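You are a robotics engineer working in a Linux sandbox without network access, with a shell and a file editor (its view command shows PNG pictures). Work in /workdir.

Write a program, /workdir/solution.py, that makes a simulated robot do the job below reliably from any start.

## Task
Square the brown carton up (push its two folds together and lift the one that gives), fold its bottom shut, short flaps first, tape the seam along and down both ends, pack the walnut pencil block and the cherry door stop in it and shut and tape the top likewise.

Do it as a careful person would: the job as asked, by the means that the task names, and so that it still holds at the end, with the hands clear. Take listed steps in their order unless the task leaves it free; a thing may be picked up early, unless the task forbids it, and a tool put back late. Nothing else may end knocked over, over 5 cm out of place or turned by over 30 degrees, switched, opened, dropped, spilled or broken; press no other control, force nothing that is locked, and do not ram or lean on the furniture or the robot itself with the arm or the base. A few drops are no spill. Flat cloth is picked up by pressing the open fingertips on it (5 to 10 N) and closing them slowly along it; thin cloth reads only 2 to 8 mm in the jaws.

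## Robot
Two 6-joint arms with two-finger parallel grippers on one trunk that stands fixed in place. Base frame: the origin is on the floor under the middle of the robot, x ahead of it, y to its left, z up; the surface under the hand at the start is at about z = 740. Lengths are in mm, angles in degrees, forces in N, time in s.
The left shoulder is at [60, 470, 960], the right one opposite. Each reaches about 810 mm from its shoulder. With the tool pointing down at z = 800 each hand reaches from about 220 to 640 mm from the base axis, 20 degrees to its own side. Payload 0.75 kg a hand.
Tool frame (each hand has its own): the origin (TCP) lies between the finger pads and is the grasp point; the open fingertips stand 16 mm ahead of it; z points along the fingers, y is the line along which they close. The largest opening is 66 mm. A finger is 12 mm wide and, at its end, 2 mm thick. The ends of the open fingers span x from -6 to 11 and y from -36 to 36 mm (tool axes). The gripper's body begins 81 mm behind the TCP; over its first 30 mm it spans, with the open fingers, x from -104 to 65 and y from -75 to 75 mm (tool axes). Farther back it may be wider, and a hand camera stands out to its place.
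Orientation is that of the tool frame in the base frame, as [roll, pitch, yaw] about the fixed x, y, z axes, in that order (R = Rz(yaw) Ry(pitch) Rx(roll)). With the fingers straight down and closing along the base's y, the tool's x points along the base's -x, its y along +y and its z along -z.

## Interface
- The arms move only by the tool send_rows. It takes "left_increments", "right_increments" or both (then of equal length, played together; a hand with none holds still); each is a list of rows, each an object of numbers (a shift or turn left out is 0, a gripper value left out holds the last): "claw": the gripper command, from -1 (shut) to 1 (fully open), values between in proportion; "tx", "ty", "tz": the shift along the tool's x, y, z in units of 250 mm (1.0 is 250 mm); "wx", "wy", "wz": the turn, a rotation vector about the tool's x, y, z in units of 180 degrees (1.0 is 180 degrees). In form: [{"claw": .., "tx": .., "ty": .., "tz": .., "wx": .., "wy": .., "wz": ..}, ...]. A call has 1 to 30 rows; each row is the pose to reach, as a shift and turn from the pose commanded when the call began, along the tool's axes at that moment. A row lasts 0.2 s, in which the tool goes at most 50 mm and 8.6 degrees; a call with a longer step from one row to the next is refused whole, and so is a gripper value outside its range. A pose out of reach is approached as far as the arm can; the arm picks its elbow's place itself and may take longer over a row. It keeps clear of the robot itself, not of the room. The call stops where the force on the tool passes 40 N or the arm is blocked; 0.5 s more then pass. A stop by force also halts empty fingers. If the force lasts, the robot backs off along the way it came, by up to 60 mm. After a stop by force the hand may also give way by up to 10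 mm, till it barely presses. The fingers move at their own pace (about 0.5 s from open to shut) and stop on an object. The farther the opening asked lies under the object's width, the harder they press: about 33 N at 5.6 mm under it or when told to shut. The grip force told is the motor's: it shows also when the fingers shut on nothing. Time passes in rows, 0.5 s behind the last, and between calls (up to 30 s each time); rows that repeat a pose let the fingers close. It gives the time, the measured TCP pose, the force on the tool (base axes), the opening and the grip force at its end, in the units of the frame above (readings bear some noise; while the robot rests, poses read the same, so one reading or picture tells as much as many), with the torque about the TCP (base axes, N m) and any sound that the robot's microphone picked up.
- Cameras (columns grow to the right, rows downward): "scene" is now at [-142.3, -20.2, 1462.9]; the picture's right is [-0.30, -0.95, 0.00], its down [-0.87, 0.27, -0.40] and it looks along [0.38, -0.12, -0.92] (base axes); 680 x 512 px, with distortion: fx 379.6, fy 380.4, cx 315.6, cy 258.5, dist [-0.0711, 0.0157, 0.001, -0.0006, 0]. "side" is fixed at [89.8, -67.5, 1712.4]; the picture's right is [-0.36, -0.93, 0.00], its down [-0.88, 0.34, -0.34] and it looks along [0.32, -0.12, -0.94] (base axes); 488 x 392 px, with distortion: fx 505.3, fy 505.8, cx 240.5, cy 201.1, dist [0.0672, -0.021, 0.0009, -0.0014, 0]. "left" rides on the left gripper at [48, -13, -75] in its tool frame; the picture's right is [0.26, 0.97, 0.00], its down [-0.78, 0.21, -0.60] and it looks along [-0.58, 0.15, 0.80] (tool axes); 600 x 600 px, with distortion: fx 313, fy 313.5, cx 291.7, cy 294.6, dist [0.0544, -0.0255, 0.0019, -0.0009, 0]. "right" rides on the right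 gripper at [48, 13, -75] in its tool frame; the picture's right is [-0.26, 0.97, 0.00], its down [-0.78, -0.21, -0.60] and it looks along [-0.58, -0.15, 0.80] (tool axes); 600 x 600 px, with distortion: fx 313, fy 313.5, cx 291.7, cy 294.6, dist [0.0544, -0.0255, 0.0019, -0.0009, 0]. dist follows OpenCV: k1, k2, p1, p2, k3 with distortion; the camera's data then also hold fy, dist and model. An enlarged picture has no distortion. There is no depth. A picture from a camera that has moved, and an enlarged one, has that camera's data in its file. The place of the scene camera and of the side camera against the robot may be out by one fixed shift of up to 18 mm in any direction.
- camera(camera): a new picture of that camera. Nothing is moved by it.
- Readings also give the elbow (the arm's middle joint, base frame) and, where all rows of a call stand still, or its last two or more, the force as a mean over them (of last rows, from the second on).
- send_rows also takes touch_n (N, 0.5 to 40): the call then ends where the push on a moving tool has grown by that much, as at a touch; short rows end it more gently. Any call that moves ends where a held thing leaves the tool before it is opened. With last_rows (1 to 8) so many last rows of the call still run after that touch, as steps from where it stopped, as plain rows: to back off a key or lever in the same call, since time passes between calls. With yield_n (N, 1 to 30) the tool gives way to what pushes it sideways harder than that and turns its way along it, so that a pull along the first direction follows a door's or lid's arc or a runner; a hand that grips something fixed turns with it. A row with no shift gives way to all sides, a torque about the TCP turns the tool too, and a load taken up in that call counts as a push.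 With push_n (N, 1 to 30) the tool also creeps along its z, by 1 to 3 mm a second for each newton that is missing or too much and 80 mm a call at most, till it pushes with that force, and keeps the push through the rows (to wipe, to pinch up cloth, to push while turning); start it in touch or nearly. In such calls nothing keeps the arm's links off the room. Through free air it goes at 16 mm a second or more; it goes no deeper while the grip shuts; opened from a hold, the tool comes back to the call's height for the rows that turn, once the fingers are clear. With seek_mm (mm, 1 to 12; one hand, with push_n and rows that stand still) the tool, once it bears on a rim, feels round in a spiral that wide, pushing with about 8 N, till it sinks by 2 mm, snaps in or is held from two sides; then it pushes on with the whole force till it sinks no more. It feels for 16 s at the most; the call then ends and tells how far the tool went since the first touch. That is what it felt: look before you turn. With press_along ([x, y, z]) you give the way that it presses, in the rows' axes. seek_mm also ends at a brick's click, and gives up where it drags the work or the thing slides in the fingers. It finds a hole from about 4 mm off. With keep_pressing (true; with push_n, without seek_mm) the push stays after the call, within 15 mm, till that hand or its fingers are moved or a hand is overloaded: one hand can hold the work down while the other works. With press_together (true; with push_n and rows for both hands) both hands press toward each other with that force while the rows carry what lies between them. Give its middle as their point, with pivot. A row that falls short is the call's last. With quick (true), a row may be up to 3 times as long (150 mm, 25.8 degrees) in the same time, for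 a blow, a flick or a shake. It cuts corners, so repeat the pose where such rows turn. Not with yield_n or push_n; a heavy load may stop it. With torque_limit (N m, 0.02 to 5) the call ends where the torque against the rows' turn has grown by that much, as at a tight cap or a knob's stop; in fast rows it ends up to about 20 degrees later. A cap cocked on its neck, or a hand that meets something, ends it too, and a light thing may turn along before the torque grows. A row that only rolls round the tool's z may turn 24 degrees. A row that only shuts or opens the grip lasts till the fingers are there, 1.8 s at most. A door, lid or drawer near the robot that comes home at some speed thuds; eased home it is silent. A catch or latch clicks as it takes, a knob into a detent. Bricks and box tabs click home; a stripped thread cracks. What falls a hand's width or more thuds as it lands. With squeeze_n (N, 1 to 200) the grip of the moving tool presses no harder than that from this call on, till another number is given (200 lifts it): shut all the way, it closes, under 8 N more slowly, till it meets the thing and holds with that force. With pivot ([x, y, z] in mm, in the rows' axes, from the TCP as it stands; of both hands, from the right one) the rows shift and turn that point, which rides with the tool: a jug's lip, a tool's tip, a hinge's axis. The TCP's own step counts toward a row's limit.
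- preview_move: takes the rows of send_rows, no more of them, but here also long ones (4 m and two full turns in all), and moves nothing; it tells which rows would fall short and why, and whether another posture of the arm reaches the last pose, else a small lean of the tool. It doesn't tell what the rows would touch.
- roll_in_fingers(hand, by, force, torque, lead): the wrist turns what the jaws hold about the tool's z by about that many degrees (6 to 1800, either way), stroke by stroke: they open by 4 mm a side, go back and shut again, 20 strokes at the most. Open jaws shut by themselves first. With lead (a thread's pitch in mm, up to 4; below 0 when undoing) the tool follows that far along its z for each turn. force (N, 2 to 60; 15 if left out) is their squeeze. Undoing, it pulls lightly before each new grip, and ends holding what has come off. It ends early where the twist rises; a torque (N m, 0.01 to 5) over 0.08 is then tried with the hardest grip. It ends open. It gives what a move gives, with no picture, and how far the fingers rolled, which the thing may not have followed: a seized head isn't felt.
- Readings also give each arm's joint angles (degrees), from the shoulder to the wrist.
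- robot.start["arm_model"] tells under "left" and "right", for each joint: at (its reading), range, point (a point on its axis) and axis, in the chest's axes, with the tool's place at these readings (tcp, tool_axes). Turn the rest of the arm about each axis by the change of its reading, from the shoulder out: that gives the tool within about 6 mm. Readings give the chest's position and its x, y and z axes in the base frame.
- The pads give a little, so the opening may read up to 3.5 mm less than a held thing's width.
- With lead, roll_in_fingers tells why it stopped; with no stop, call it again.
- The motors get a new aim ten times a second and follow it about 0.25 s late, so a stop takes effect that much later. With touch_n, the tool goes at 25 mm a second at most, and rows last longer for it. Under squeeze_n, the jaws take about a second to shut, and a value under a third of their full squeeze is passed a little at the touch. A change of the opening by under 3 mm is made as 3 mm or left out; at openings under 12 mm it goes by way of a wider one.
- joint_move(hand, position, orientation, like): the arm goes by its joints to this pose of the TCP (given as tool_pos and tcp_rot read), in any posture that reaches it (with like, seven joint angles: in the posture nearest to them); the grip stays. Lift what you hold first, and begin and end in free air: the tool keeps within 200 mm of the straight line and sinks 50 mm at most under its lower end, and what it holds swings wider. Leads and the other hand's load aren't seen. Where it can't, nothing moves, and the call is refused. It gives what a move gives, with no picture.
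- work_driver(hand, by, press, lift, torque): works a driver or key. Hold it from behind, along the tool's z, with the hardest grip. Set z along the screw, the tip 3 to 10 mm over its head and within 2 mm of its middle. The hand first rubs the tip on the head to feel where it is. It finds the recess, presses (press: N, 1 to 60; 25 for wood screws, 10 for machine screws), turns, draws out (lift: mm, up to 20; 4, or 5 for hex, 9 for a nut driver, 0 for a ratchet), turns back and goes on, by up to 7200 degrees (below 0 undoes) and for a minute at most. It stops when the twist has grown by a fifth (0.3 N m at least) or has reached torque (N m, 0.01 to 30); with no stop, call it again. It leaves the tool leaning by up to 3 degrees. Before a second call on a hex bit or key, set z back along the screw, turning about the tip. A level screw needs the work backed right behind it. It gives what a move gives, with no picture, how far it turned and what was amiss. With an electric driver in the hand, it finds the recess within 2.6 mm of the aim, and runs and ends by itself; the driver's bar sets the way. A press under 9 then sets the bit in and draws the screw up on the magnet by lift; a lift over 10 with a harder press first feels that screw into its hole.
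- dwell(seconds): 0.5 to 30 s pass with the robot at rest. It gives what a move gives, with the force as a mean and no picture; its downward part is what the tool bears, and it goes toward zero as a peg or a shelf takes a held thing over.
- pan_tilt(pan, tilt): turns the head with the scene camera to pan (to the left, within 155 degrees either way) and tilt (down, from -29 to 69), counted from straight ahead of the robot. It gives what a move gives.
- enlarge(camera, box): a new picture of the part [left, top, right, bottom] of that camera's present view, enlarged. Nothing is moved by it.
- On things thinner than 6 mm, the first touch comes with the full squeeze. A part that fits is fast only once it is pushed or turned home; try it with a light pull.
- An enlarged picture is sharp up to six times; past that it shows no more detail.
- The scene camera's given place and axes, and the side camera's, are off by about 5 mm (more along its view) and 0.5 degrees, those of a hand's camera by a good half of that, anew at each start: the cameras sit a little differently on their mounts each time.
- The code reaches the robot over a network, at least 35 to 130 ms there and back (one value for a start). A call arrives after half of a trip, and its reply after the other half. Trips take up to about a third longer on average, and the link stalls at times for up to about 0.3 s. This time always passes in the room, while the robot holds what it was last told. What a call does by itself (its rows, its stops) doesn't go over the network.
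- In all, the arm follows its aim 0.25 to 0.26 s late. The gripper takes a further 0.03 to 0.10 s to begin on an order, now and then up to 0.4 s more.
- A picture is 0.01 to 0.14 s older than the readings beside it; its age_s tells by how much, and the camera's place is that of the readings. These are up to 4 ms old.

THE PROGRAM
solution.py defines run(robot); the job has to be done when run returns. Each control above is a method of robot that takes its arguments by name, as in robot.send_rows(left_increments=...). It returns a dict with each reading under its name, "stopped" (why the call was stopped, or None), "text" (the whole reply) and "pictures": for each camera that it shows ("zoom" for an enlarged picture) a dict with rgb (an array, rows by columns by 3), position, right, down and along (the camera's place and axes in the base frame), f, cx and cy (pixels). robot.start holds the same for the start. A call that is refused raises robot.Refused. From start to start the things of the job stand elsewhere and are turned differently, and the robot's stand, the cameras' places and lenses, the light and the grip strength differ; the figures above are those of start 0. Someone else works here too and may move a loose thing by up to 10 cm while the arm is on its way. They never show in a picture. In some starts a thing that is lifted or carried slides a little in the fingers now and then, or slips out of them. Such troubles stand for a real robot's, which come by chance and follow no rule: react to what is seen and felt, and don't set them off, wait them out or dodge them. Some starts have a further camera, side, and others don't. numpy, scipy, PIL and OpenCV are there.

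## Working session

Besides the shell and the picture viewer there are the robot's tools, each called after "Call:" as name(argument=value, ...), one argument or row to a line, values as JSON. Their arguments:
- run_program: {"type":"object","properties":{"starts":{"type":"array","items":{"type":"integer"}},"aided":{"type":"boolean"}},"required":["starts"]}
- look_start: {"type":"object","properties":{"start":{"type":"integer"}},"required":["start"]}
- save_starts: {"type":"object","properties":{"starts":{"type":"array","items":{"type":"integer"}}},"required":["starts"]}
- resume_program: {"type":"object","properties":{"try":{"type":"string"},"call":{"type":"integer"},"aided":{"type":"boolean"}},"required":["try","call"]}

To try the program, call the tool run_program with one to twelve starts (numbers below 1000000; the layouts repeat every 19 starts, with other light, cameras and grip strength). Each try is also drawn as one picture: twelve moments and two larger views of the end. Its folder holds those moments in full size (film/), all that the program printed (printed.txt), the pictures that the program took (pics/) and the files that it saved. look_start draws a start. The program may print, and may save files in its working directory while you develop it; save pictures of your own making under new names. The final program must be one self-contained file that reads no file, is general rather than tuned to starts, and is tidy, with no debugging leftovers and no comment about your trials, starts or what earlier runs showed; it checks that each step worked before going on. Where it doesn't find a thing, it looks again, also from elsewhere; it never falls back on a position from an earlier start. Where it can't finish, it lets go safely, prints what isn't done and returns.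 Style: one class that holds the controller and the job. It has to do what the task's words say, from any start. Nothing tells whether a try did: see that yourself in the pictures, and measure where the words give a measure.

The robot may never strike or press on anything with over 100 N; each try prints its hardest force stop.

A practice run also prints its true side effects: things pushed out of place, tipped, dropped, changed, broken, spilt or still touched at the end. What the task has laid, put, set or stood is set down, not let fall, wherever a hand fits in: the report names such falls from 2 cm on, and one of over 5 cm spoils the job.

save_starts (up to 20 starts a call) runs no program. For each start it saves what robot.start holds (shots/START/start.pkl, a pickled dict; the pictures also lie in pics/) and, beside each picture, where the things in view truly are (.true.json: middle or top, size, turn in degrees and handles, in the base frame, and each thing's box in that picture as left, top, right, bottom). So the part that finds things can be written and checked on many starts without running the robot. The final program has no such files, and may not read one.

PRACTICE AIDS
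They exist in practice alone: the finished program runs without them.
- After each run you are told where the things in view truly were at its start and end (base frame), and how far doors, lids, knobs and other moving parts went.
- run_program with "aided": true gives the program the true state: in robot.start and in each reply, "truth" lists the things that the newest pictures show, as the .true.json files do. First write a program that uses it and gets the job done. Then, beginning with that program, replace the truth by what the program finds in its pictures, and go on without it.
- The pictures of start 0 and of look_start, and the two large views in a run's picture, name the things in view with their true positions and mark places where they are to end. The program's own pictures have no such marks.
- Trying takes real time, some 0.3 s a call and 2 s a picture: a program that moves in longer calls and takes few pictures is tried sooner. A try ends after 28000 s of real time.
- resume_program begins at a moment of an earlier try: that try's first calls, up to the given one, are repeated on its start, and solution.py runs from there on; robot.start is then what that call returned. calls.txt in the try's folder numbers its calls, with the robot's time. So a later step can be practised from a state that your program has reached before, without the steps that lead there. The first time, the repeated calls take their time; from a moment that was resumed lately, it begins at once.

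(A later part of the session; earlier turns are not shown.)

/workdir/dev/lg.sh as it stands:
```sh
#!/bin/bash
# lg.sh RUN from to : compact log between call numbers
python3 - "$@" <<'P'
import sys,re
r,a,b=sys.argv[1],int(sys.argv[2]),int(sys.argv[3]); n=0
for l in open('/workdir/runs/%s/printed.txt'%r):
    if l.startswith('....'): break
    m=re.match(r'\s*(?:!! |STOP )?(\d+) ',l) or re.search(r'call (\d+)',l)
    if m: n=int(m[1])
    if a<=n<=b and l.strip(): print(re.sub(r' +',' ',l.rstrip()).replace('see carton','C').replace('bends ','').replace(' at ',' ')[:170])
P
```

```bash
cd /workdir; dev/lg.sh 117_start171 425 700 | grep -v '^$' | cut -c1-150 | head -90
```

```text
== 9_2 take_gun call 425 t 933 cpu 67
 426 see tape gun 0.66 [374,-641,768] yaw 0 err [3,-7,-1] -1 tilt 0/0
 430 see tape gun 0.67 [373,-641,768] yaw 0 err [2,-7,-1] 0 tilt 0/0
STOP 433 stopped in row 27 (right hand): the held thing left the tool; the commanded pose is now the measured one
!! 434 9_2 the tape gun has slipped out of the hand take_gun:1753 move:2217 move:780 [89,90,90,90,90,0,1,0,0]
 440 see tape gun 0.13 FAIL [435,-638,768] yaw 1 err [53,6,-1] 11 tilt 0/0
 441 search tape gun 0.81 [385,-650,767] yaw -10 err [3,-6,-2] 0 tilt 0/0
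 442 see tape gun 0.67 [384,-651,768] yaw -10 err [2,-7,-1] 0 tilt 0/0
== 9_0 face_untaped_end call 442 t 965 cpu 69
 443 C 0.78 [409,-149,866] yaw 96 [88,90,90,90,90,2,2,1,1] true [89,?,?,90,90,?,?,0,?] err [-2,-3,0] [-2,-4,0]
 444 C 0.78 [409,-149,866] yaw 96 [88,90,90,90,90,2,2,1,1] true [89,?,?,90,90,?,?,0,?] err [-2,-3,0] [-2,-4,0]
 450 C 0.77 [409,-149,866] yaw 96 [88,90,90,90,90,2,2,1,1] true [89,90,90,90,90,0,1,0,0] err [-2,-3,0] [-2,-4,0]
 457 C 0.75 [410,-150,866] yaw 95 [88,90,90,90,90,2,2,1,1] true [89,90,90,90,90,0,1,0,0] err [-2,-3,0] [-2,-3,0]
 463 C 0.76 [410,-150,866] yaw 95 [88,90,90,90,90,2,2,1,1] true [89,90,90,90,90,0,1,0,0] err [-1,-3,0] [-2,-3,0]
 470 C 0.76 [408,-150,866] yaw 95 [88,90,90,90,90,2,2,1,1] true [89,90,90,90,90,0,1,0,0] err [-2,-3,0] [-3,-3,0]
 476 C 0.76 [408,-150,866] yaw 95 [88,90,90,90,90,2,2,1,1] true [89,90,90,90,90,0,1,0,0] err [-2,-3,0] [-3,-3,0]
 483 C 0.74 [408,-150,866] yaw 94 [88,90,90,90,90,2,2,1,1] true [89,90,90,90,90,0,1,0,0] err [-2,-3,0] [-3,-4,0]
== 9_1 shut_long_flaps call 485 t 1033 cpu 70
 486 C 0.77 [408,-150,866] yaw 94 [88,90,90,90,90,2,2,1,1] true [89,90,90,90,90,0,1,0,0] err [-2,-3,0] [-2,-4,0]
 487 C 0.77 [408,-150,866] yaw 94 [88,90,90,90,90,2,2,1,1] true [89,?,?,90,90,?,?,0,?] err [-2,-3,0] [-3,-4,0]
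== 9_2 take_gun call 492 t 1045 cpu 71
 493 see tape gun 0.68 [384,-650,768] yaw -10 err [2,-6,-1] 0 tilt 0/0
 495 see tape gun 0.69 [383,-650,768] yaw -10 err [1,-6,-1] 0 tilt 0/0
 501 held 0.65 [535,-680,927] yaw -3 err [0,-3,0] 4 tilt 81/80 in tool [-5,18,96] [0,-90,1] pivot 89 across -6 dip 80 roller [547,-731,787]
== 9_3 tape_half call 501 t 1064 cpu 72
 502 C 0.80 [408,-150,866] yaw 94 [88,90,90,90,90,2,2,1,1] true [89,90,90,90,90,0,1,0,0] err [-2,-3,0] [-3,-3,0]
 509 held 0.72 [408,-152,1111] yaw 92 err [2,-1,-4] 1 tilt 89/88 in tool [-6,16,99] [0,-90,1] pivot 89 across -7 dip 66 roller [408,-141,962]
 513 heard: rip
 514 heard: rip, rip, rip
 521 held 0.68 [422,-407,982] yaw 91 err [0,-2,1] 0 tilt 89/88 in tool [-5,17,97] [0,-90,1] pivot 89 across -6 dip 6 roller [419,-272,916]
 523 heard: rip
 524 heard: rip
 526 heard: rip
 528 heard: snap
 529 heard: thud
STOP 529 stopped in row 15 (right hand): the held thing left the tool; the commanded pose is now the measured one
!! 530 9_3 the tape gun has slipped out of the hand tape_half:1870 tear_off:1835 move:2217 [89,90,90,90,90,1,2,0,0]
 536 see tape gun 0.03 FAIL [420,-412,767] yaw 3 err [-70,-116,-1] -72 tilt 0/174
 537 search tape gun FAIL
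 537 search tape gun 0.39 [495,-304,765] yaw -103 err [6,-9,-2] 0 tilt 179/176
 538 see tape gun 0.54 [497,-304,766] yaw -102 err [7,-9,-1] 0 tilt 179/176
== 9_0 face_untaped_end call 538 t 1131 cpu 83
 539 C 0.69 [410,-122,866] yaw 100 [88,90,90,90,90,2,2,1,1] true [89,?,?,90,90,?,?,0,0] err [-2,-4,1] [-2,-4,0]
 540 C 0.69 [410,-122,866] yaw 100 [88,90,90,90,90,2,2,1,1] true [89,?,?,90,90,?,?,0,0] err [-2,-4,1] [-2,-4,0]
 547 C 0.70 [410,-122,866] yaw 100 [88,90,90,90,90,2,2,1,1] true [89,90,90,90,90,1,2,0,0] err [-2,-4,0] [-2,-4,0]
 554 C 0.67 [416,-129,867] yaw 93 [88,90,90,90,90,2,2,1,1] true [89,90,90,90,90,1,1,0,0] err [-2,-4,1] [-3,-4,1]
 559 C 0.67 [416,-129,866] yaw 93 [88,90,90,90,90,2,2,1,1] true [89,90,90,90,90,1,1,0,0] err [-2,-4,0] [-2,-3,0]
 566 C 0.68 [415,-128,866] yaw 95 [88,90,90,90,90,2,2,1,1] true [89,90,90,90,90,1,1,0,0] err [-2,-4,0] [-2,-4,0]
 572 C 0.69 [415,-128,866] yaw 95 [88,90,90,90,90,2,2,1,1] true [89,90,90,90,90,1,1,0,0] err [-2,-4,0] [-2,-4,0]
 579 C 0.67 [417,-129,866] yaw 93 [88,90,90,90,90,2,2,1,1] true [89,90,90,90,90,1,1,0,0] err [-2,-4,0] [-3,-5,1]
 586 C 0.68 [417,-129,866] yaw 93 [88,90,90,90,90,2,2,1,1] true [89,90,90,90,90,1,1,0,0] err [-2,-4,0] [-3,-5,1]
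 593 C 0.68 [416,-128,866] yaw 94 [88,90,90,90,90,2,2,1,1] true [89,90,90,90,90,1,1,0,0] err [-2,-4,0] [-2,-4,0]
== 9_1 shut_long_flaps call 595 t 1222 cpu 86
 596 C 0.68 [416,-128,866] yaw 94 [88,90,90,90,90,2,2,1,1] true [89,90,90,90,90,1,1,0,0] err [-2,-3,0] [-2,-4,0]
 597 C 0.67 [416,-128,866] yaw 94 [88,90,90,90,90,2,2,1,1] true [89,?,?,90,90,?,?,0,0] err [-2,-3,0] [-2,-4,0]
== 9_2 take_gun call 605 t 1236 cpu 86
 606 see tape gun 0.38 FAIL [511,-301,766] yaw -101 err [-2,-9,-1] -5 tilt 179/175
 607 search tape gun 0.42 [513,-302,766] yaw -93 err [0,-10,-1] 2 tilt 179/175
 608 see tape gun 0.60 [513,-303,765] yaw -93 err [1,-11,-2] 2 tilt 179/175
 613 see tape gun 0.29 FAIL [515,-302,766] yaw -93 err [0,-10,-1] 2 tilt 179/175
 614 see tape gun 0.47 [513,-296,766] yaw -93 err [-2,-4,-1] 2 tilt 179/175
!! 615 9_2 the tape gun is no longer where it was take_gun:1749 slide_out:1978 still_there:1061 [89,90,90,90,90,1,1,0,0]
 622 see tape gun 0.55 [516,-296,766] yaw -93 err [-1,-4,-1] 1 tilt 179/176
== 9_0 face_untaped_end call 622 t 1279 cpu 98
 623 C 0.68 [416,-128,866] yaw 94 [88,90,90,90,90,2,2,1,1] true [89,?,?,90,90,?,?,0,0] err [-2,-3,0] [-2,-4,0]
 624 C 0.68 [416,-128,866] yaw 94 [88,90,90,90,90,2,2,1,1] true [89,?,?,90,90,?,?,0,0] err [-2,-3,1] [-2,-4,0]
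 632 C 0.68 [416,-128,866] yaw 94 [88,90,90,90,90,2,2,1,1] true [89,90,90,90,90,1,1,0,0] err [-2,-3,0] [-2,-4,0]
 639 C 0.67 [417,-129,866] yaw 93 [88,90,90,90,90,2,2,1,1] true [89,90,90,90,90,1,1,0,0] err [-2,-3,0] [-2,-4,0]
 647 C 0.68 [417,-129,866] yaw 93 [88,90,90,90,90,2,2,0,1] true [89,90,90,90,90,1,1,0,0] err [-2,-3,0] [-2,-4,0]
 654 C 0.67 [416,-129,866] yaw 93 [88,90,90,90,90,2,2,1,1] true [89,90,90,90,90,1,1,0,0] err [-2,-3,0] [-3,-3,0]
 659 C 0.67 [416,-129,866] yaw 93 [88,90,90,90,90,2,2,0,1] true [89,90,90,90,90,1,1,0,0] err [-2,-4,0] [-3,-4,0]
 666 C 0.68 [416,-129,866] yaw 94 [88,90,90,90,90,2,2,0,1] true [89,90,90,90,90,1,1,0,0] err [-2,-4,0] [-3,-4,0]
 671 C 0.68 [416,-129,866] yaw 94 [88,90,90,90,90,2,2,0,1] true [89,90,90,90,90,1,1,0,0] err [-2,-4,0] [-3,-4,0]
 678 C 0.68 [415,-129,866] yaw 94 [88,90,90,90,90,2,2,0,1] true [89,90,90,90,90,1,1,0,0] err [-2,-4,0] [-3,-4,0]
== 9_1 shut_long_flaps call 680 t 1365 cpu 101
 681 C 0.69 [415,-128,866] yaw 94 [88,90,90,90,90,2,2,0,1] true [89,90,90,90,90,1,1,0,0] err [-2,-4,0] [-3,-4,0]
 682 C 0.70 [415,-128,866] yaw 94 [88,90,90,90,90,2,2,0,1] true [89,?,?,90,90,?,?,0,0] err [-2,-4,0] [-3,-4,0]
== 9_2 take_gun call 688 t 1378 cpu 101
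 689 see tape gun 0.57 [527,-297,766] yaw -92 err [-2,-5,-1] 1 tilt 179/175
 694 see tape gun 0.33 FAIL [532,-301,766] yaw -93 err [2,-9,-1] 0 tilt 179/176
 695 see tape gun 0.59 [533,-294,766] yaw -91 err [3,-2,-1] 2 tilt 179/176
!! 696 9_2 the tape gun is no longer where it was take_gun:1749 slide_out:1978 still_there:1061 [89,90,90,90,90,1,1,0,0]
!! 434 9_2 the tape gun has slipped out of the hand take_gun:1753 move:2217 move:780 [89,90,90,90,90,0,1,0,0]
!! 530 9_3 the tape gun has slipped out of the hand tape_half:1870 tear_off:1835 move:2217 [89,90,90,90,90,1,2,0,0]
!! 615 9_2 the tape gun is no longer where it was take_gun:1749 slide_out:1978 still_there:1061 [89,90,90,90,90,1,1,0,0]
!! 696 9_2 the tape gun is no longer where it was take_gun:1749 slide_out:1978 still_there:1061 [89,90,90,90,90,1,1,0,0]
```

```bash
cd /workdir; ls; wc -l src/*; cat dev/clean.sh; cat dev/b.sh; cat dev/lg.sh
```

```text
dev
pics
runs
shots
solution.py
src
start0
   221 src/p1.py
   370 src/p2.py
   335 src/p3.py
   179 src/p4.py
   376 src/p5.py
   400 src/p6.py
   173 src/p7.py
    69 src/p9.py
  2123 total
#!/bin/bash
cd /workdir; cat src/p[1-9].py > solution.py
printf '\n\ndef run(robot):\n    CartonPacker(robot).run()\n' >> solution.py
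python3 -c "import ast;ast.parse(open('/workdir/solution.py').read())"
#!/bin/bash
# b.sh 'python settings' [run/state ...]
cd /workdir; cat src/p[1-9].py dev/dv.py > solution.py
echo "STATES=[]; AT=None; FAILS=9; SPLIT=(); WATCH=(); BOX=[150,110,460,343]; KEEP=1; TRACE=(); PEEK=(); QUIET=(); GUN=0; INSPECT=(); UNTIL=(99,0); STEPS=999; $1" >> solution.py
shift
for s in "$@"; do echo "STATES.append('$(base64 -w0 runs/$s.pkl)')" >> solution.py; python3 -c "import pickle;print('$s call',pickle.load(open('runs/$s.pkl','rb'))['n'])"; done
python3 -c "import ast;ast.parse(open('/workdir/solution.py').read())"
#!/bin/bash
# lg.sh RUN from to : compact log between call numbers
python3 - "$@" <<'P'
import sys,re
r,a,b=sys.argv[1],int(sys.argv[2]),int(sys.argv[3]); n=0
for l in open('/workdir/runs/%s/printed.txt'%r):
    if l.startswith('....'): break
    m=re.match(r'\s*(?:!! |STOP )?(\d+) ',l) or re.search(r'call (\d+)',l)
    if m: n=int(m[1])
    if a<=n<=b and l.strip(): print(re.sub(r' +',' ',l.rstrip()).replace('see carton','C').replace('bends ','').replace(' at ',' ')[:170])
P
```

```bash
cd /workdir; cat src/p6*
```

```text
    # ------------------------------------------------------------ shutting the flaps

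    def flaps(self):
        """Look at the upper flaps. Those that tape holds are shut; its edges would pass for theirs."""
        flaps = mouth(self.things['carton'])
        laid = {side: self.taped[flap['index']] for side, flap in flaps.items() if flap['index'] in self.taped}
        if not any(laid.values()) and not any(self.seam_holds(side, 40) for side in laid):
            return mouth(self.find('carton', folds=2., flaps=10.))
        self.expect({flap['index']: 90 for flap in flaps.values()})
        return mouth(self.find('carton', folds=2., flaps=0.))

    def pinch_short_flap(self, flap, stages):
        """Pinch a short flap from above. Gives the hand's poses for stages, each the flap's angle, how far the hand
        is drawn back along it, and a shift of the carton."""
        ahead = unit(np.cross(flap['out'], UP)) * np.sign(flap['out'][1])

        def at(lean, angle, back=0., shift=0.):
            point, edgeward, _ = on_flap(flap, angle, 42 + back, -CARD / 2)
            return tip_at(point + 18 * ahead + shift, frame(sin(lean) * ahead - cos(lean) * edgeward, -ahead))

        stages = [(flap['angle'], 52), (flap['angle'],)] + stages
        way = self.choose('right', ([at(lean, *stage) for stage in stages] for lean in (10, 15, 20, 25, 5)), ('carton',), 50)
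        if not way:
            raise RuntimeError('a short flap is out of reach')
        self.travel('right', way[0], 50)
        self.still_there('carton')
        self.move(12, right=way[1])
        self.grasp('right', .8, 8)
        return way[2:]

    def draw_carton(self, shift):
        """Slide the open carton over the table by its right flap."""
        flap = self.flaps()['right']
        way = self.pinch_short_flap(flap, [(flap['angle'], 0, shift), (flap['angle'], 56, shift)])
        self.move(6, right=way[0])
        self.things['carton'] = dict(self.things['carton'], pose=shifted(self.things['carton']['pose'], shift))
        self.grip(right=36.)
        self.move(15, right=way[1])
        self.park()
        self.find('carton', shift=12., turn=6.)

    def crease_short_flaps(self):
        """Pinch each short flap and bend it in; pushing on upright ones would fold the whole carton flat."""
        for side in ('left', 'right'):
            flap = self.flaps()[side]
            if flap['angle'] > 12:
                continue
            way = self.pinch_short_flap(flap, [(angle,) for angle in np.linspace(flap['angle'], 52, 7)[1:]] + [(26,), (26, 56)])
            self.move(8, {'right': -3 * UP}, right=way[:-2])
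            self.call('dwell', seconds=1.5)
            self.move(10, {'right': 0 * UP}, right=way[-2])
            self.grip(right=36.)
            self.expect({flap['index']: 23})
            self.move(15, right=way[-1])

    def fold_short_flaps(self):
        """Push both short flaps in at once, and hold them so far down that they stay level."""
        for attempt in range(5):
            flaps = self.flaps()
            start = min(flaps[hand]['angle'] for hand in HANDS)
            if start > 85 - 2 * attempt:
                return

            def at(hand, angle, off=0.):
                point, _, normal = on_flap(flaps[hand], angle, np.interp(angle, (30, 60, 110), (58, 48, 36)), off)
                return touching(point, normal, pointing(heading(-flaps[hand]['out']), np.interp(angle, (100, 135), (42, 57))))

            for hand in HANDS:
                self.travel(hand, at(hand, start, 22), 20)
            self.still_there('carton', flaps=10.)
            for angles in np.split(np.linspace(start, 134, 15), 3):
                self.move(8, {hand: -6 * on_flap(flaps[hand], angles[-1], 0)[2] for hand in HANDS},
                          **{hand: [at(hand, angle) for angle in angles] for hand in HANDS})
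            self.call('dwell', seconds=4)
            self.expect({flaps[hand]['index']: 88 for hand in HANDS})
            self.relax(**{hand: [at(hand, 110), at(hand, 85), at(hand, 60), at(hand, 20, 45)] for hand in HANDS})
        raise RuntimeError('the short flaps spring open')

    @staticmethod
    def pinching(flap, end, angle, back=0.):
        """The pose in which a hand pinches a long flap from its own end. Unlike a push, a pinch doesn't shove the light carton."""
        point, edgeward, _ = on_flap(flap, angle, 44, -CARD / 2)
        lean = 28 if end[1] > 0 else 20
        axes = frame(-cos(lean) * end - sin(lean) * edgeward, -np.sign(end[1]) * edgeward)
        return tip_at(point + 72 * end - back * axes[:, 2], axes)

    def fold_near_flap(self):
        """With the right hand on the short flaps, the left folds the near long flap over them."""
        flaps = self.flaps()
        if flaps['near']['angle'] > 30:
            return
        at = functools.partial(self.pinching, flaps['near'], flaps['left']['out'])
        hold = tip_at((flaps['left']['hinge'] + flaps['right']['hinge']) / 2 + 25 * flaps['far']['out'], frame(-UP, flaps['near']['out']))
        self.travel('right', shifted(hold, 60 * UP), FULL_OPENING)
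        self.travel('left', at(flaps['near']['angle'], 70), 46)
        self.still_there('carton', flaps=10.)
        self.move(8, {'right': -4 * UP}, right=shifted(hold, -5 * UP))
        self.move(12, left=at(flaps['near']['angle']))
        self.grasp('left', .8, 8)
        self.move(8, left=[at(angle) for angle in np.linspace(flaps['near']['angle'], 76, 7)[1:]])
        self.relax(20, right=shifted(hold, 110 * UP + 8 * flaps['far']['out']))
        self.move(8, left=at(64))
        self.expect({flaps['near']['index']: 60, flaps['left']['index']: 88, flaps['right']['index']: 88})

    def fold_far_flap(self):
        flaps = self.flaps()
        if flaps['far']['angle'] > 30:
            return
        at = functools.partial(self.pinching, flaps['far'], flaps['right']['out'])
        self.travel('right', at(flaps['far']['angle'], 70), 46)
        self.move(12, right=at(flaps['far']['angle']))
        self.grasp('right', .8, 8)
        self.move(8, right=[at(angle) for angle in np.linspace(flaps['far']['angle'], 72, 7)[1:]])
        self.call('dwell', seconds=2)
        self.release_flap('right', 'far')

    def release_flap(self, hand, side):
        """Let a pinched long flap come back to where it rests, and only then let go; else it drags on a finger."""
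        flaps = mouth(self.things['carton'])
        at = functools.partial(self.pinching, flaps[side], flaps[hand]['out'])
        self.move(8, **{hand: [at(58), at(44)]})
        self.grip(**{hand: 30.})
        self.expect({flaps[side]['index']: 38})
        self.move(15, **{hand: at(44, 75)})

    def shut_long_flaps(self):
        """Press the far flap down with the right hand, and let the left take over both."""
        flaps = self.flaps()
        far, left = flaps['far'], flaps['left']['out']
        if min(far['angle'], flaps['near']['angle']) < 25:
            raise RuntimeError('the long flaps spring open')
        if far['angle'] < 72:
            def at(angle, axes, off=0.):
                point, _, normal = on_flap(far, angle, np.interp(angle, (45, 90), (60, 48)), off)
                return touching(point - 15 * left, normal, axes)

            way = self.choose('right', ([at(far['angle'], axes, 20)] + [at(angle, axes) for angle in np.linspace(far['angle'], 90, 5)]
                                        for bearing in (110, 90, 70) for dip in (55, 65) for axes in [pointing(bearing, dip)]), ('carton',), 0)
            if not way:
                raise RuntimeError('the far flap is out of reach')
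            self.travel('right', way[0], 0)
            self.move(7, {'right': -8 * UP}, right=way[1:])
            self.press(right=-12 * UP)
            self.expect({far['index']: 90})
        if not self.opening['left'] and self.width('left') > .8:
            self.release_flap('left', 'near')
        self.hold_shut()
        if self.push['right'].any():
            self.relax(right=shifted(self.aim('right'), 60 * UP - 30 * left))

    def hold_shut(self):
        """Press the left hand's open fingertips on both long flaps, near the carton's left end."""
        flaps = self.flaps()
        near, left = flaps['near'], flaps['left']['out']
        axes = pointing(heading(-left), 35)

        def at(angle, off=0.):
            point = on_flap(near, angle, np.interp(angle, (30, 90), (58, 42.5)), off)[0]
            return tip_at(point + 82 * left, axes, 11, -34)

        start = min(near['angle'] - 8 * (near['angle'] < 72), flaps['far']['angle'], 88)
        self.travel('left', shifted(at(start, 14), 14 * UP), FULL_OPENING)
        self.move(7, {'left': -5 * UP}, left=[at(angle) for angle in np.linspace(start, 90, 5)])
        self.press(left=-20 * UP)
        self.expect({flap['index']: 90 for flap in flaps.values()})

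    # ------------------------------------------------------------ taping

    def see_gun(self, *cameras):
        """Note how the gun sits in the fingers; it may have swung about the line along which they close."""
        gun, tool, tried = self.things['tape gun'], self.pose('right'), []
        views, turns = [self.view(camera, gun) for camera in cameras], tool[1] * [2., 5., 2.]
        for swing in np.r_[0, np.arange(0, 181, 12) - self.gun_pivot()]:
            guess = dict(gun, pose=compose(tool, swung(self.held['right'][1], PADS, swing * LEFT)))
            spread = np.block([[tool[1] * [4., 1.5, 4.], np.cross(np.radians(turns.T), guess['pose'][0] - tool[0]).T], [np.zeros((3, 3)), turns]])
            tried.append((*self.fitted(views, guess, spread), swing))
        gun, match, _ = max(tried, key=lambda found: found[1] - abs(found[2]) / 700)
        if match < LEAST_MATCH['tape gun'] / 2:
            raise RuntimeError('the tape gun is not to be seen in the hand')
        self.things['tape gun'], self.held['right'] = gun, ('tape gun', compose(invert(tool), gun['pose']))

    def pick(self, hand, name, way, opening, least, most, centre=np.zeros(3)):
        """Come along a way to a thing, and take hold of it. The jaws turn it square, with the given centre between them."""
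        self.travel(hand, way[0], opening)
        self.still_there(name, 7., ('scene', hand))
        self.move(10, **{hand: way[1]})
        self.settle(hand)
        self.grasp(hand, least, most)
        pose = compose(invert(self.pose(hand)), self.things[name]['pose'])
        across = pose[1][:, np.abs(pose[1][1]).argmax()]
        pose = swung(pose, PADS, np.degrees(np.cross(across * np.sign(across[1]), LEFT)))
        self.held[hand], self.taken_at[hand] = (name, shifted(pose, -LEFT * (pose[0] + pose[1] @ centre))), way[1]

    def gun_pivot(self):
        """How far the gun has swung in the fingers: 0 across them as it lay, 90 in line with them."""
        nose = self.held['right'][1][1][:, 0]
        return heading((-nose[0], nose[2]))

    @staticmethod
    def rearing(pose, turn=0., shift=np.zeros(3), until=62):
        """The gun's poses while it rears up on its nose, till it hangs free. Until a tilt, it also turns and shifts by so much."""
        nose, across = (pose[0] + pose[1] @ NOSE) * LEVEL + TABLE * UP, np.cross(UP, pose[1][:, 0])
        return [shifted(swung(swung(pose, nose, tilt * across), nose, turn * share ** 2 * UP), share * shift + lift * UP)
                for tilt, lift in ((0, 0), (12, 0), (24, 0), (36, 0), (48, 0), (62, 0), (76, 8), (80, 40))
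                for share in [min(1, tilt / until)]]

    @staticmethod
    def leading(poses, grip, swing):
        """The hand's poses for those of the rearing gun, which swings so far in the fingers while its weight turns it."""
        return [compose(pose, invert(swung(grip, PADS, swing * min(1, k / 4) * LEFT))) for k, pose in enumerate(poses)]

    def gun_ways(self, gun):
        """The ways in which the right hand might take the lying gun, the plainest first."""
        (position, R), others = gun['pose'], self.thing_boxes('tape gun') + [BASE_PLATE]
        bearing, handle = heading(R[:, 0]), (position + R @ HANDLE) * LEVEL + (TABLE + 18) * UP
        inward, turns = ((600, -560, 0) - position - R @ NOSE) * LEVEL, sorted({0, np.clip(bearing, -20, 20) - bearing}, key=abs)
        for roll, drawn, turn in itertools.product((0, 180) if R[2, 2] > 0 else (180, 0), (0, .3, .6, 1), turns):
            poses = self.rearing(gun['pose'], turn, drawn * inward)
            room = distance([skin(boxes_of(dict(gun, pose=pose))) for pose in poses], others)
            for dip in (90, 75, 60, 105) if room.min() > min(room[0], 18) - 6 and room[-1] > 15 else ():
                hold = tip_at(handle, pointing(bearing, dip, roll))
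                yield [shifted(hold, 65 * UP)] + self.leading(poses, compose(invert(hold), gun['pose']), dip * cos(roll))

    def tipping_ways(self, gun):
        """The ways in which the right hand might take the gun that stands on an edge, slide it away and tip it over."""
        position, R = gun['pose']
        bearing, plate = heading(R[:, 0]), np.sign(R[:, 2] @ np.cross(R[:, 0], UP))  # 1 if its plate is on its left
        holds = [tip_at(np.maximum(position + R @ (along, HANDLE[1], 0) - 20 * UP, (0, -np.inf, TABLE + 3)),
                        spin(lean * toward(bearing)) @ pointing(bearing, dip, roll))
                 for lean in (0, 20, -20) for along in (-70, -110, -45) for dip in (90, 70, 110, 50) for roll in (0, 180)]
        holds = (hold for hold in holds if self.ease('right', [shifted(hold, -65 * hold[1][:, 2]), hold], ('tape gun', 'table'), 60) > .2)
        for hold in itertools.islice(holds, 8):
            for side, turned, (x, y) in itertools.product((plate, -plate), sorted((0, 45, -45), key=lambda t: abs(wrap(t - bearing))),
                                                          ((450, -500), (400, -560))):
                goal = shifted(swung(gun['pose'], position, wrap(turned - bearing) * UP), ((x, y, 0) - position) * LEVEL)
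                edge = goal[0] * LEVEL + TABLE * UP + 25 * toward(turned + 90 * side)
                route = self.sliding_route(gun, goal) + [swung(goal, edge, -side * angle * toward(turned)) for angle in (20, 38, 55)]
                way = [shifted(compose(pose, compose(invert(gun['pose']), hold)), min(k, 4) * UP) for k, pose in enumerate(route)]
                if distance([skin(boxes_of(dict(gun, pose=pose))) for pose in route[-4:]], self.thing_boxes('tape gun')).min() > 15:
                    yield [shifted(hold, -65 * hold[1][:, 2])] + way + [shifted(way[-1], 15 * UP - 75 * way[-1][1][:, 2])]

    def lay_gun_flat(self, gun):
        way = self.choose('right', self.tipping_ways(gun), ('tape gun', 'table'), 50)
        if not way:
            return self.slide_out(gun, np.array([450., -520., 0.]))
        self.pick('right', 'tape gun', way, 60, 16, 42, HANDLE)
        self.move(10, right=way[2:-1])
        self.held['right'] = None
        self.grip(right=56.)
        self.move(10, right=way[-1])
        self.things['tape gun'] = grounded(self.things['tape gun'])
        self.park('right')

    def take_gun(self):
        """Take the tape gun by its handle, and let it swing into line with the fingers."""
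        for _ in range(6):
            if self.holds('right'):
                self.put_gun_back()
            gun = self.find('tape gun')
            if abs(gun['pose'][1][2, 2]) < .7:
                self.lay_gun_flat(gun)
                continue
            if not self.gun_home or not self.gun_out and self.steps(self.gun_home, gun['pose'], 35, 26) > 1:
                self.gun_home = gun['pose']  # if someone has moved it, that is its place now
            self.gun_out, way = True, self.choose('right', self.gun_ways(gun), ('tape gun', 'table'), 56)
            if not way:
                self.slide_out(gun, np.array([450., -520., 0.]))
                continue
            self.pick('right', 'tape gun', way, 56, 14, 30, HANDLE)
            self.held['right'] = 'tape gun', swung(self.held['right'][1], PADS, wrap(90 - self.gun_pivot()) * LEFT)
            self.move(8, right=way[2:])
            self.see_gun('right')
            if abs(self.gun_pivot() - 90) < 12 and self.held['right'][1][1][1, 1] > 0:
                return
        raise RuntimeError('the tape gun does not come into line with the fingers')

    def put_gun_back(self):
        """Set the gun's nose on the table, and lower its handle while it swings back in the fingers."""
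        with contextlib.suppress(RuntimeError):
            self.see_gun('right', 'scene')
        swing = wrap(self.gun_pivot() - 180 * (self.held['right'][1][1][1, 1] < 0))
        grip = swung(self.held['right'][1], PADS, -swing * LEFT)
        homes = [swung(self.gun_home, self.gun_home[0], turn * UP) for turn in (0, 11, -11, 21, -21)]
        way = self.choose('right', (self.leading(self.rearing(home, 0, ahead * home[1][:, 0], 36), grip, swing)[::-1]
                                    for aheads in ((0, 40, -40), (-70, -100, -130)) for home in homes for ahead in aheads), ('table',))
        if not way:
            raise RuntimeError("the tape gun's place is out of reach")
        self.travel('right', way[0])
        self.move(8, right=way[1:4])
        self.held['right'] = None
        self.things['tape gun'] = dict(self.things['tape gun'], pose=compose(way[-1], grip))
        self.move(8, right=way[4:])
        self.grip(right=56.)
        self.nudge(20, right=90 * UP)

    def return_gun(self):
        for _ in range(3):
            self.put_away()
            if self.steps(self.find('tape gun', shift=12., turn=6.)['pose'], self.gun_home, 35, 26) == 1:
                self.gun_out = False
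                return
            self.take_gun()
        raise RuntimeError('the tape gun is not in its place')

    def shows_tape(self, view, line, across):
        """Whether the tape, yellower than the card, lies along a line of points and not beside it."""
        points = line + np.outer((-9, 9, -50, 50), across)[:, None]
        yellow = sample(view['log'], project(view['lens'], self.camera_pose(view), points))[..., 2]
        yellow = yellow > np.median(yellow[2:]) + .07
        return yellow[:2].mean() > .85 and yellow[2:].mean() < .2

    def seam_holds(self, end, far):
        """Whether the tape lies flat on both long flaps, from the middle so far toward an end."""
        flaps = mouth(self.find('carton', flaps=0.))
        line = (flaps['near']['hinge'] + flaps['far']['hinge']) / 2 + np.outer(np.linspace(0, far, 20), flaps[end]['out'])
        return self.shows_tape(self.view('scene', self.things['carton']), line, flaps['far']['out'])

    def check_seam(self, *ends):
        if not all(self.seam_holds(end, 95) for end in ends):
            raise RuntimeError('the tape does not hold the seam')

    def tail_holds(self):
        """Look with the right hand's camera whether the tape goes down the right end wall."""
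        flaps = mouth(self.find('carton', flaps=0.))
        edge, out = flaps['right']['hinge'], flaps['right']['out']
        for dip, far in ((55, 40), (62, 75)):
            self.travel('right', tip_at(edge + far * out + 50 * UP, pointing(heading(-out), dip)), FULL_OPENING, False)
            if self.shows_tape(self.view('right'), edge - np.outer(np.arange(4, 37, 4), UP), flaps['far']['out']):
                return True
        return False

    def mend_tail(self):
        """Tape the right half again if the tape doesn't go down the wall."""
        if not self.tail_holds():
            for step in (self.shut_long_flaps, self.take_gun, self.tape_half, self.return_gun):
                step()
            if not self.tail_holds():
                raise RuntimeError('the tape does not go down the end')
        self.park()

    def tear_off(self, out):
        """Draw the level gun away from the wall till the tape parts, and let it hang again."""
        self.sounds, start = '', self.aim('right')

        def at(far, rise):
            return shifted(swung(start, self.tip('right', start), rise * np.cross(out, UP)), far * out)

        rise = next((rise for rise in (0, 15, 30) if leeway(self.joints_for('right', at(160, rise))) > 0), 45)
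        for far in (125, 160, 195):
            self.relax(8, right=at(far, rise))
            if 'snap' in self.sounds:
                break
        self.move(14, right=shifted(at(far, 60), 30 * UP))

    def tape_half(self):
        """Tape the seam from its middle to the right end and down that wall, and tear the tape off."""
        flaps = self.flaps()
        if min(flaps[side]['angle'] for side in ('near', 'far')) < 82:
            raise RuntimeError('the long flaps are not shut')
        out = flaps['right']['out']
        edge = (flaps['near']['hinge'] + flaps['far']['hinge']) / 2 + (LONG + CARD) * out + CARD / 2 * UP

        def at(point, tilt):
            axes = spin(tilt * np.cross(UP, out)) @ np.column_stack([-UP, -out, np.cross(UP, out)])
            return compose((point - axes @ ROLLER, axes), invert(self.held['right'][1]))

        start = edge - (LONG + CARD + 9) * out + ROLLER_RADIUS * UP
        tilt = next((tilt for tilt in (20, 24, 28) if leeway(self.joints_for('right', at(start + 40 * UP, tilt))) > 10), 34)
        self.travel('right', at(start + 35 * UP, tilt))
        self.see_gun('right', 'scene')
        self.move(8, right=at(start + 16 * UP, tilt))
        self.settle('right')
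        self.move(5, right=at(start, tilt))
        self.taped[flaps['right']['index']] = False
        longer = self.press(right=-8 * UP)['right'] @ self.aim('right')[1]
        self.held['right'] = 'tape gun', shifted(self.held['right'][1], -longer)
        self.move(6, {'right': -9 * UP}, right=at(edge + ROLLER_RADIUS * UP - 22 * out, 20))
        lead = np.clip(-out @ self.overshoot('right'), -10, 15) * out  # the tape holds the soft arm back
        for angle, force in ((0, 9), (20, 8), (45, 5), (70, 2), (90, 0)):
            normal = cos(angle) * UP + sin(angle) * out
            self.move(7, {'right': -force * normal}, right=at(edge + lead + (ROLLER_RADIUS + angle / 20) * normal, 20 + .72 * angle))
        self.see_gun('right', 'scene')  # held level, it sags in the fingers
        roller = self.tip('right', self.pose('right')) - edge
        beyond = shifted(self.aim('right'), max(0, ROLLER_RADIUS - roller @ out) * out)
        self.move(5, right=[beyond, shifted(beyond, min(0, -14 - roller[2]) * UP)])
        self.press(False, right=-8 * out)
        self.nudge(5, right=((edge - self.tip('right', self.aim('right')))[2] - TAIL) * UP)
        self.tear_off(out)
        self.relax(left=shifted(self.aim('left'), 70 * UP))
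        self.park('left')
        self.expect({flap['index']: 90 for flap in flaps.values()})
        self.check_seam('right')
        self.taped[flaps['right']['index']] = True

    def face_untaped_end(self):
        """Turn the carton so that an end that still needs tape is on the right."""
        carton = self.find('carton', shift=12., turn=8.)
        end = next(flap for flap in map(mouth(carton).get, ('right', 'left')) if not self.taped.get(flap['index']))
        self.swivel(heading(carton['pose'][1][:, 0]) - 90 - heading(end['out']), self.standing_place())
```

```bash
cd /workdir; cat src/p7.py src/p9.py
```

```text
    # ------------------------------------------------------------ packing

    @staticmethod
    def taking(item, along, height, turn, dip=90, lean=0):
        """The poses above and at an item for a grip across it; turn is from its length to where the fingers point."""
        position, R = item['pose']
        bearing = heading(R[:, 0]) + turn
        axes = spin(lean * toward(bearing)) @ pointing(bearing, dip)
        hold = tip_at((position + along * R[:, 0]) * LEVEL + (TABLE + height + 6 * cos(dip)) * UP, axes)
        return [shifted(hold, 30 * UP - 25 * axes[:, 2]), hold]

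    def packing_grip(self, item, least=.4):
        """The right hand's way to a grip from straight above at an item's end; None if it has none with such ease."""
        name = item['name']
        way = self.choose('right', (self.taking(item, end, 23, 180 * (end < 0)) for end in ITEMS[name]), (name,), FULL_OPENING)
        return way if way and self.ease('right', way, (name,), FULL_OPENING) > least else None

    def free_places(self, item, spots, room):
        """The item as it would lie at these spots, turned ever farther, wherever it has so much room."""
        others, (position, R) = self.thing_boxes(item['name']) + [BASE_PLATE], item['pose']
        for (x, y), turn in itertools.product(spots, sorted(range(-180, 180, 20), key=abs)):
            moved = dict(item, pose=(np.array([x, y, position[2]]), spin(turn * UP) @ R))
            cloud = skin(boxes_of(moved))
            if cloud[:, 0].min() > self.table_edge - 25 and distance([cloud], others)[0] > room:
                yield moved

    def hand_over(self, item):
        """Bring an item within the right hand's reach."""
        spots = itertools.product(np.array([0, 10, 20, 40, 60]) + max(250, self.table_edge + 35), range(0, 141, 20))
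        places = self.free_places(item, sorted(spots, key=lambda at: math.dist(at, (270, 50))), 25)
        if not self.carry(item, (place for place in places if self.packing_grip(place, .7))):
            self.make_room(item)

    def carry(self, item, places):
        """Set an item down at one of these places; tells whether a hand could."""
        name, balance, places = item['name'], BALANCE[item['name']], [place['pose'] for place in itertools.islice(places, 50)]
        slants = sorted(itertools.product((90, 70, 55, 42), (0, 10, -10, 20, -20), (0, 10, -10, 20, -20)),
                        key=lambda s: (90 - s[0]) / 3 + abs(s[1]) + 1.3 * abs(s[2]))
        for least, hand, (dip, skew, lean), turn in itertools.product((.7, .2), HANDS, slants, (0, 180)):
            way = self.taking(item, balance, 13, turn + skew, dip, lean)
            if self.ease(hand, way, (name, 'table'), FULL_OPENING) < least:
                continue
            hold = compose(invert(item['pose']), self.taking(item, balance, 13, turn, dip)[1])
            ends = ([shifted(end, 50 * UP), end] for place in places for end in [compose(place, hold)])
            end = self.choose(hand, ends, (name, 'table'), FULL_OPENING)
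            if end:
                break
        else:
            return False
        self.pick(hand, name, way, FULL_OPENING, 26, 50, balance * AHEAD)
        self.nudge(10, **{hand: 45 * UP})
        self.set_down(hand, end[1])
        return True

    def make_room(self, item):
        """Draw the carton away from an item that lies too close to it for a hand, or else push the item."""
        carton = self.things['carton']
        cloud, others = skin(boxes_of(carton)), self.thing_boxes('carton')
        shifts = [-far * LEFT for far in (70, 50, 30) if distance([cloud - far * LEFT], others)[0] > 15]
        if shifts and distance([cloud], boxes_of(item))[0] < 55:
            self.draw_carton(shifts[0])
        else:
            self.slide_out(item, np.array([max(330, self.table_edge + 80), 110., 0.]))

    def push_ways(self, hand, item, shift):
        """A hand's ways down behind a thing, along with it by a shift, and up again."""
        name, ahead = item['name'], unit(shift)
        centre = (item['pose'][0] + item['pose'][1][:, 0] * BALANCE[name]) * LEVEL + (TABLE + 11) * UP
        line = centre - np.outer(np.arange(0, 200, 3), ahead)
        behind = line[np.flatnonzero(distance(line[:, None], boxes_of(item)) < 2).max(initial=0)]
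        for gap, dip, bearing in itertools.product((22, 12), (75, 62, 50), range(-150, 151, 20)):
            axes, start = pointing(bearing, dip), behind - gap * ahead
            way = [touching(point, -ahead, axes) for point in (start + 50 * UP, start, behind + shift, behind + shift - 12 * ahead + 50 * UP)]
            if self.ease(hand, way[:2], ('table',), 0) > .1:
                yield way

    def slide_out(self, item, goal):
        """Push a thing that no hand can take toward a place on the open table, with the shut fingertips."""
        name, (position, R) = item['name'], item['pose']
        cloud, others = skin(boxes_of(item)), self.thing_boxes(name) + [BASE_PLATE]

        def merit(shift):
            room = distance([cloud + share * shift for share in np.linspace(0, 1, 8)], others, 80.)
            risky = room.min() < min(room[0], 12) - 4 or (position + shift)[0] < self.table_edge + 55
            sloping = name == 'door stop' and unit(shift) @ R[:, 0] < -.5
            return room[-1] - .4 * norm((position + shift - goal) * LEVEL) - 500 * (risky or sloping)

        shifts = sorted((far * toward(bearing) for bearing in range(0, 360, 15) for far in (50, 90)), key=merit, reverse=True)
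        for shift, hand in itertools.product([shift for shift in shifts if merit(shift) > -300], HANDS):
            way = self.choose(hand, self.push_ways(hand, item, shift), (name, 'table'), 0)
            if way:
                break
        else:
            raise RuntimeError('the %s is out of reach' % name)
        self.travel(hand, way[0], 0)
        self.still_there(name, 5., ('scene', hand))
        self.move(8, **{hand: way[1:]})
        self.things[name] = dict(item, pose=shifted(item['pose'], shift))
        self.park(hand)

    def set_down(self, hand, pose):
        """Bring a held item to the table with the hand at about this pose, and let go."""
        name, held = self.held[hand]
        item = dict(self.things[name], pose=compose(pose, held))
        pose = compose(grounded(item)['pose'], invert(held))
        self.travel(hand, shifted(pose, 45 * UP))
        self.move(7, {hand: -3 * UP}, **{hand: pose})
        self.held[hand] = None
        self.relax(12, {hand: FULL_OPENING}, **{hand: [pose, pose, shifted(pose, 45 * UP - 30 * pose[1][:, 2])]})
        self.park(hand)

    def lower_in(self, name):
        """Lower the held item into the carton, beside what is in it, till its free end rests on the bottom.
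        The hand only just fits between the flaps, so it goes in at the middle and then to the side."""
        flaps = self.flaps()
        far, left, wall = flaps['far']['out'], flaps['left']['out'], flaps['far']['hinge'] * LEVEL + TABLE * UP
        taken = sum((self.things[other]['pose'][0] - wall) @ left for other in self.packed)
        first, last = -np.sign(taken) * np.array([16, 22]) if self.packed else (0, 26)
        way = [tip_at(wall - 37 * far + aside * left + height * UP, pointing(heading(far), 68))
               for aside, height in ((first, 265), (first, 92), (last, 84), (last, 63))]
        self.travel('right', way[0])
        self.still_there('carton')
        self.move(10, right=way[1])
        self.settle('right')
        self.move(5, right=way[2:])
        self.held['right'] = None
        self.grip(right=FULL_OPENING)
        self.move(12, right=way[2::-1])

    def lies_inside(self, name):
        """Look into the carton with the right hand's camera."""
        carton = self.find('carton')
        middle = middle_of(carton) * LEVEL + TABLE * UP
        self.travel('right', tip_at(middle + 215 * UP, pointing(heading(mouth(carton)['far']['out']), 105)), FULL_OPENING, False)
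        view = self.view('right')
        walls = project(view['lens'], self.camera_pose(view), skin(boxes_of(carton)[:4]))
        view['log'] = view['log'] - np.median(sample(view['log'], walls[None]), axis=1)
        for other in self.packed:  # paint it out, or it may pass for this one
            pixels = project(view['lens'], self.camera_pose(view), np.vstack(corners_of(self.things[other])))
            hull = cv2.convexHull(np.rint(pixels).astype(np.int32))
            cv2.polylines(cv2.fillConvexPoly(view['log'], hull, (0, 0, 0)), [hull], True, (0, 0, 0), 5)
        guesses = [dict(guess, pose=shifted(guess['pose'], 2 * CARD * UP), colour=shaded_wood) for guess in ways_to_lie(name, *middle[:2], 0)]
        return self.search(guesses, (32, 80), SEARCH[name][2], view, tilt=4.)

    def pack(self):
        """Put the items into the carton, the nearer one first."""
        for name in sorted(set(ITEMS) - self.packed, key=lambda name: self.things[name]['pose'][0][0]):
            if name in self.lifted and self.lies_inside(name):
                self.packed.add(name)
                continue
            self.park()
            self.find('carton')
            for _ in range(4):
                way = self.packing_grip(self.find(name, shift=12., turn=8.))
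                if way:
                    break
                self.hand_over(self.things[name])
            else:
                raise RuntimeError('the %s does not come within reach' % name)
            self.pick('right', name, way, FULL_OPENING, 26, 50)
            self.lifted.add(name)
            self.nudge(10, right=50 * UP)
            self.lower_in(name)
            if not self.lies_inside(name):
                raise RuntimeError('the %s is not in the carton' % name)
            self.packed.add(name)
        for name in ITEMS:
            self.things.pop(name, None)
        self.park()
        shift = (self.standing_place() - middle_of(self.find('carton'))) * LEVEL
        if norm(shift) > 35:
            self.draw_carton(shift)

    # ------------------------------------------------------------ the job

    def withdraw(self, hand):
        """Take a hand away from what it touches; what it holds, it keeps."""
        shut, wider = not self.held[hand] and not self.opening[hand], 26 if self.width(hand) > .8 else 10
        self.follow({hand: [self.joints(hand)] * 3}, {hand: np.zeros(3)}, {hand: self.width(hand) + wider} if shut else None)
        start = self.aim(hand)
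        if self.clearances(hand, [self.goal[hand]], self.obstacles(hand))[0] < CLEARANCE:
            ways = [[start, shifted(start, up * UP - back * start[1][:, 2])] for back, up in ((70, 10), (50, 50), (0, 80), (40, 130), (30, 0))]
            tracks = [tracks[hand] for tracks in (self.tracks({hand: way}, 12) for way in ways) if tracks]
            if tracks:
                self.follow({hand: max(tracks, key=lambda track: np.minimum(self.clearances(hand, track, self.obstacles(hand)), 30).mean())})

    def put_away(self):
        """Set down what the hands hold, and take them clear."""
        if self.holds('right') == 'tape gun':
            self.put_gun_back()
        for hand in HANDS:
            if self.held[hand]:
                self.set_down(hand, self.taken_at[hand])
        self.park()

    def back_off(self):
        """After a mishap: come clear of everything, as far as that can be done, and see where the gun has got to."""
        steps = [functools.partial(self.withdraw, hand) for hand in ('right', 'left')] + [self.put_away] * 2
        for step in steps + [functools.partial(self.find, 'tape gun')] * self.gun_out:
            try:
                step()
            except (RuntimeError, self.robot.Refused) as trouble:
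                print('While backing off:', trouble)

    def plan(self):
        """The stages of the job. Each step first looks at what is left to do, so a stage can be begun again."""
        def sealing(end):
            tape = (self.shut_long_flaps, self.take_gun, self.tape_half)
            return [('fold the short %s flaps' % end, self.crease_short_flaps, self.fold_short_flaps),
                    ('shut the %s and tape half of it' % end, self.fold_near_flap, self.fold_far_flap, *tape),
                    ('put the gun back and check the tape', self.return_gun, self.mend_tail),
                    ('tape the other half of the %s' % end, self.face_untaped_end, *tape),
                    ('put the gun back and check the tape', self.return_gun, self.mend_tail)]

        return [('find the things', self.survey),
                ('calibrate the arms roughly', functools.partial(self.calibrate, 4)),
                ('bring the carton within reach', self.bring_near),
                ('calibrate the arms', functools.partial(self.calibrate, 8)),
                ('square the carton up', self.pop_open, self.square),
                ('stand the carton on its top', self.stand_up),
                *sealing('bottom'),
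                ('turn the carton over', self.roll_over, self.stand_up),
                ('pack the pencil block and the door stop', self.pack),
                *sealing('top'),
                ('leave the top sealed', functools.partial(self.check_seam, 'left', 'right'))]

    def run(self):
        stages = self.plan()
        for k, (words, *steps) in enumerate(stages):
            for _ in range(ATTEMPTS):
                try:
                    for step in steps:
                        step()
                    break
                except (RuntimeError, self.robot.Refused) as trouble:
                    print('Trying to %s: %s' % (words, trouble))
                    self.back_off()
            else:
                print('Not done: ' + '; '.join(stage[0] for stage in stages[k:]))
                return
        print('The carton is packed and taped.')
```

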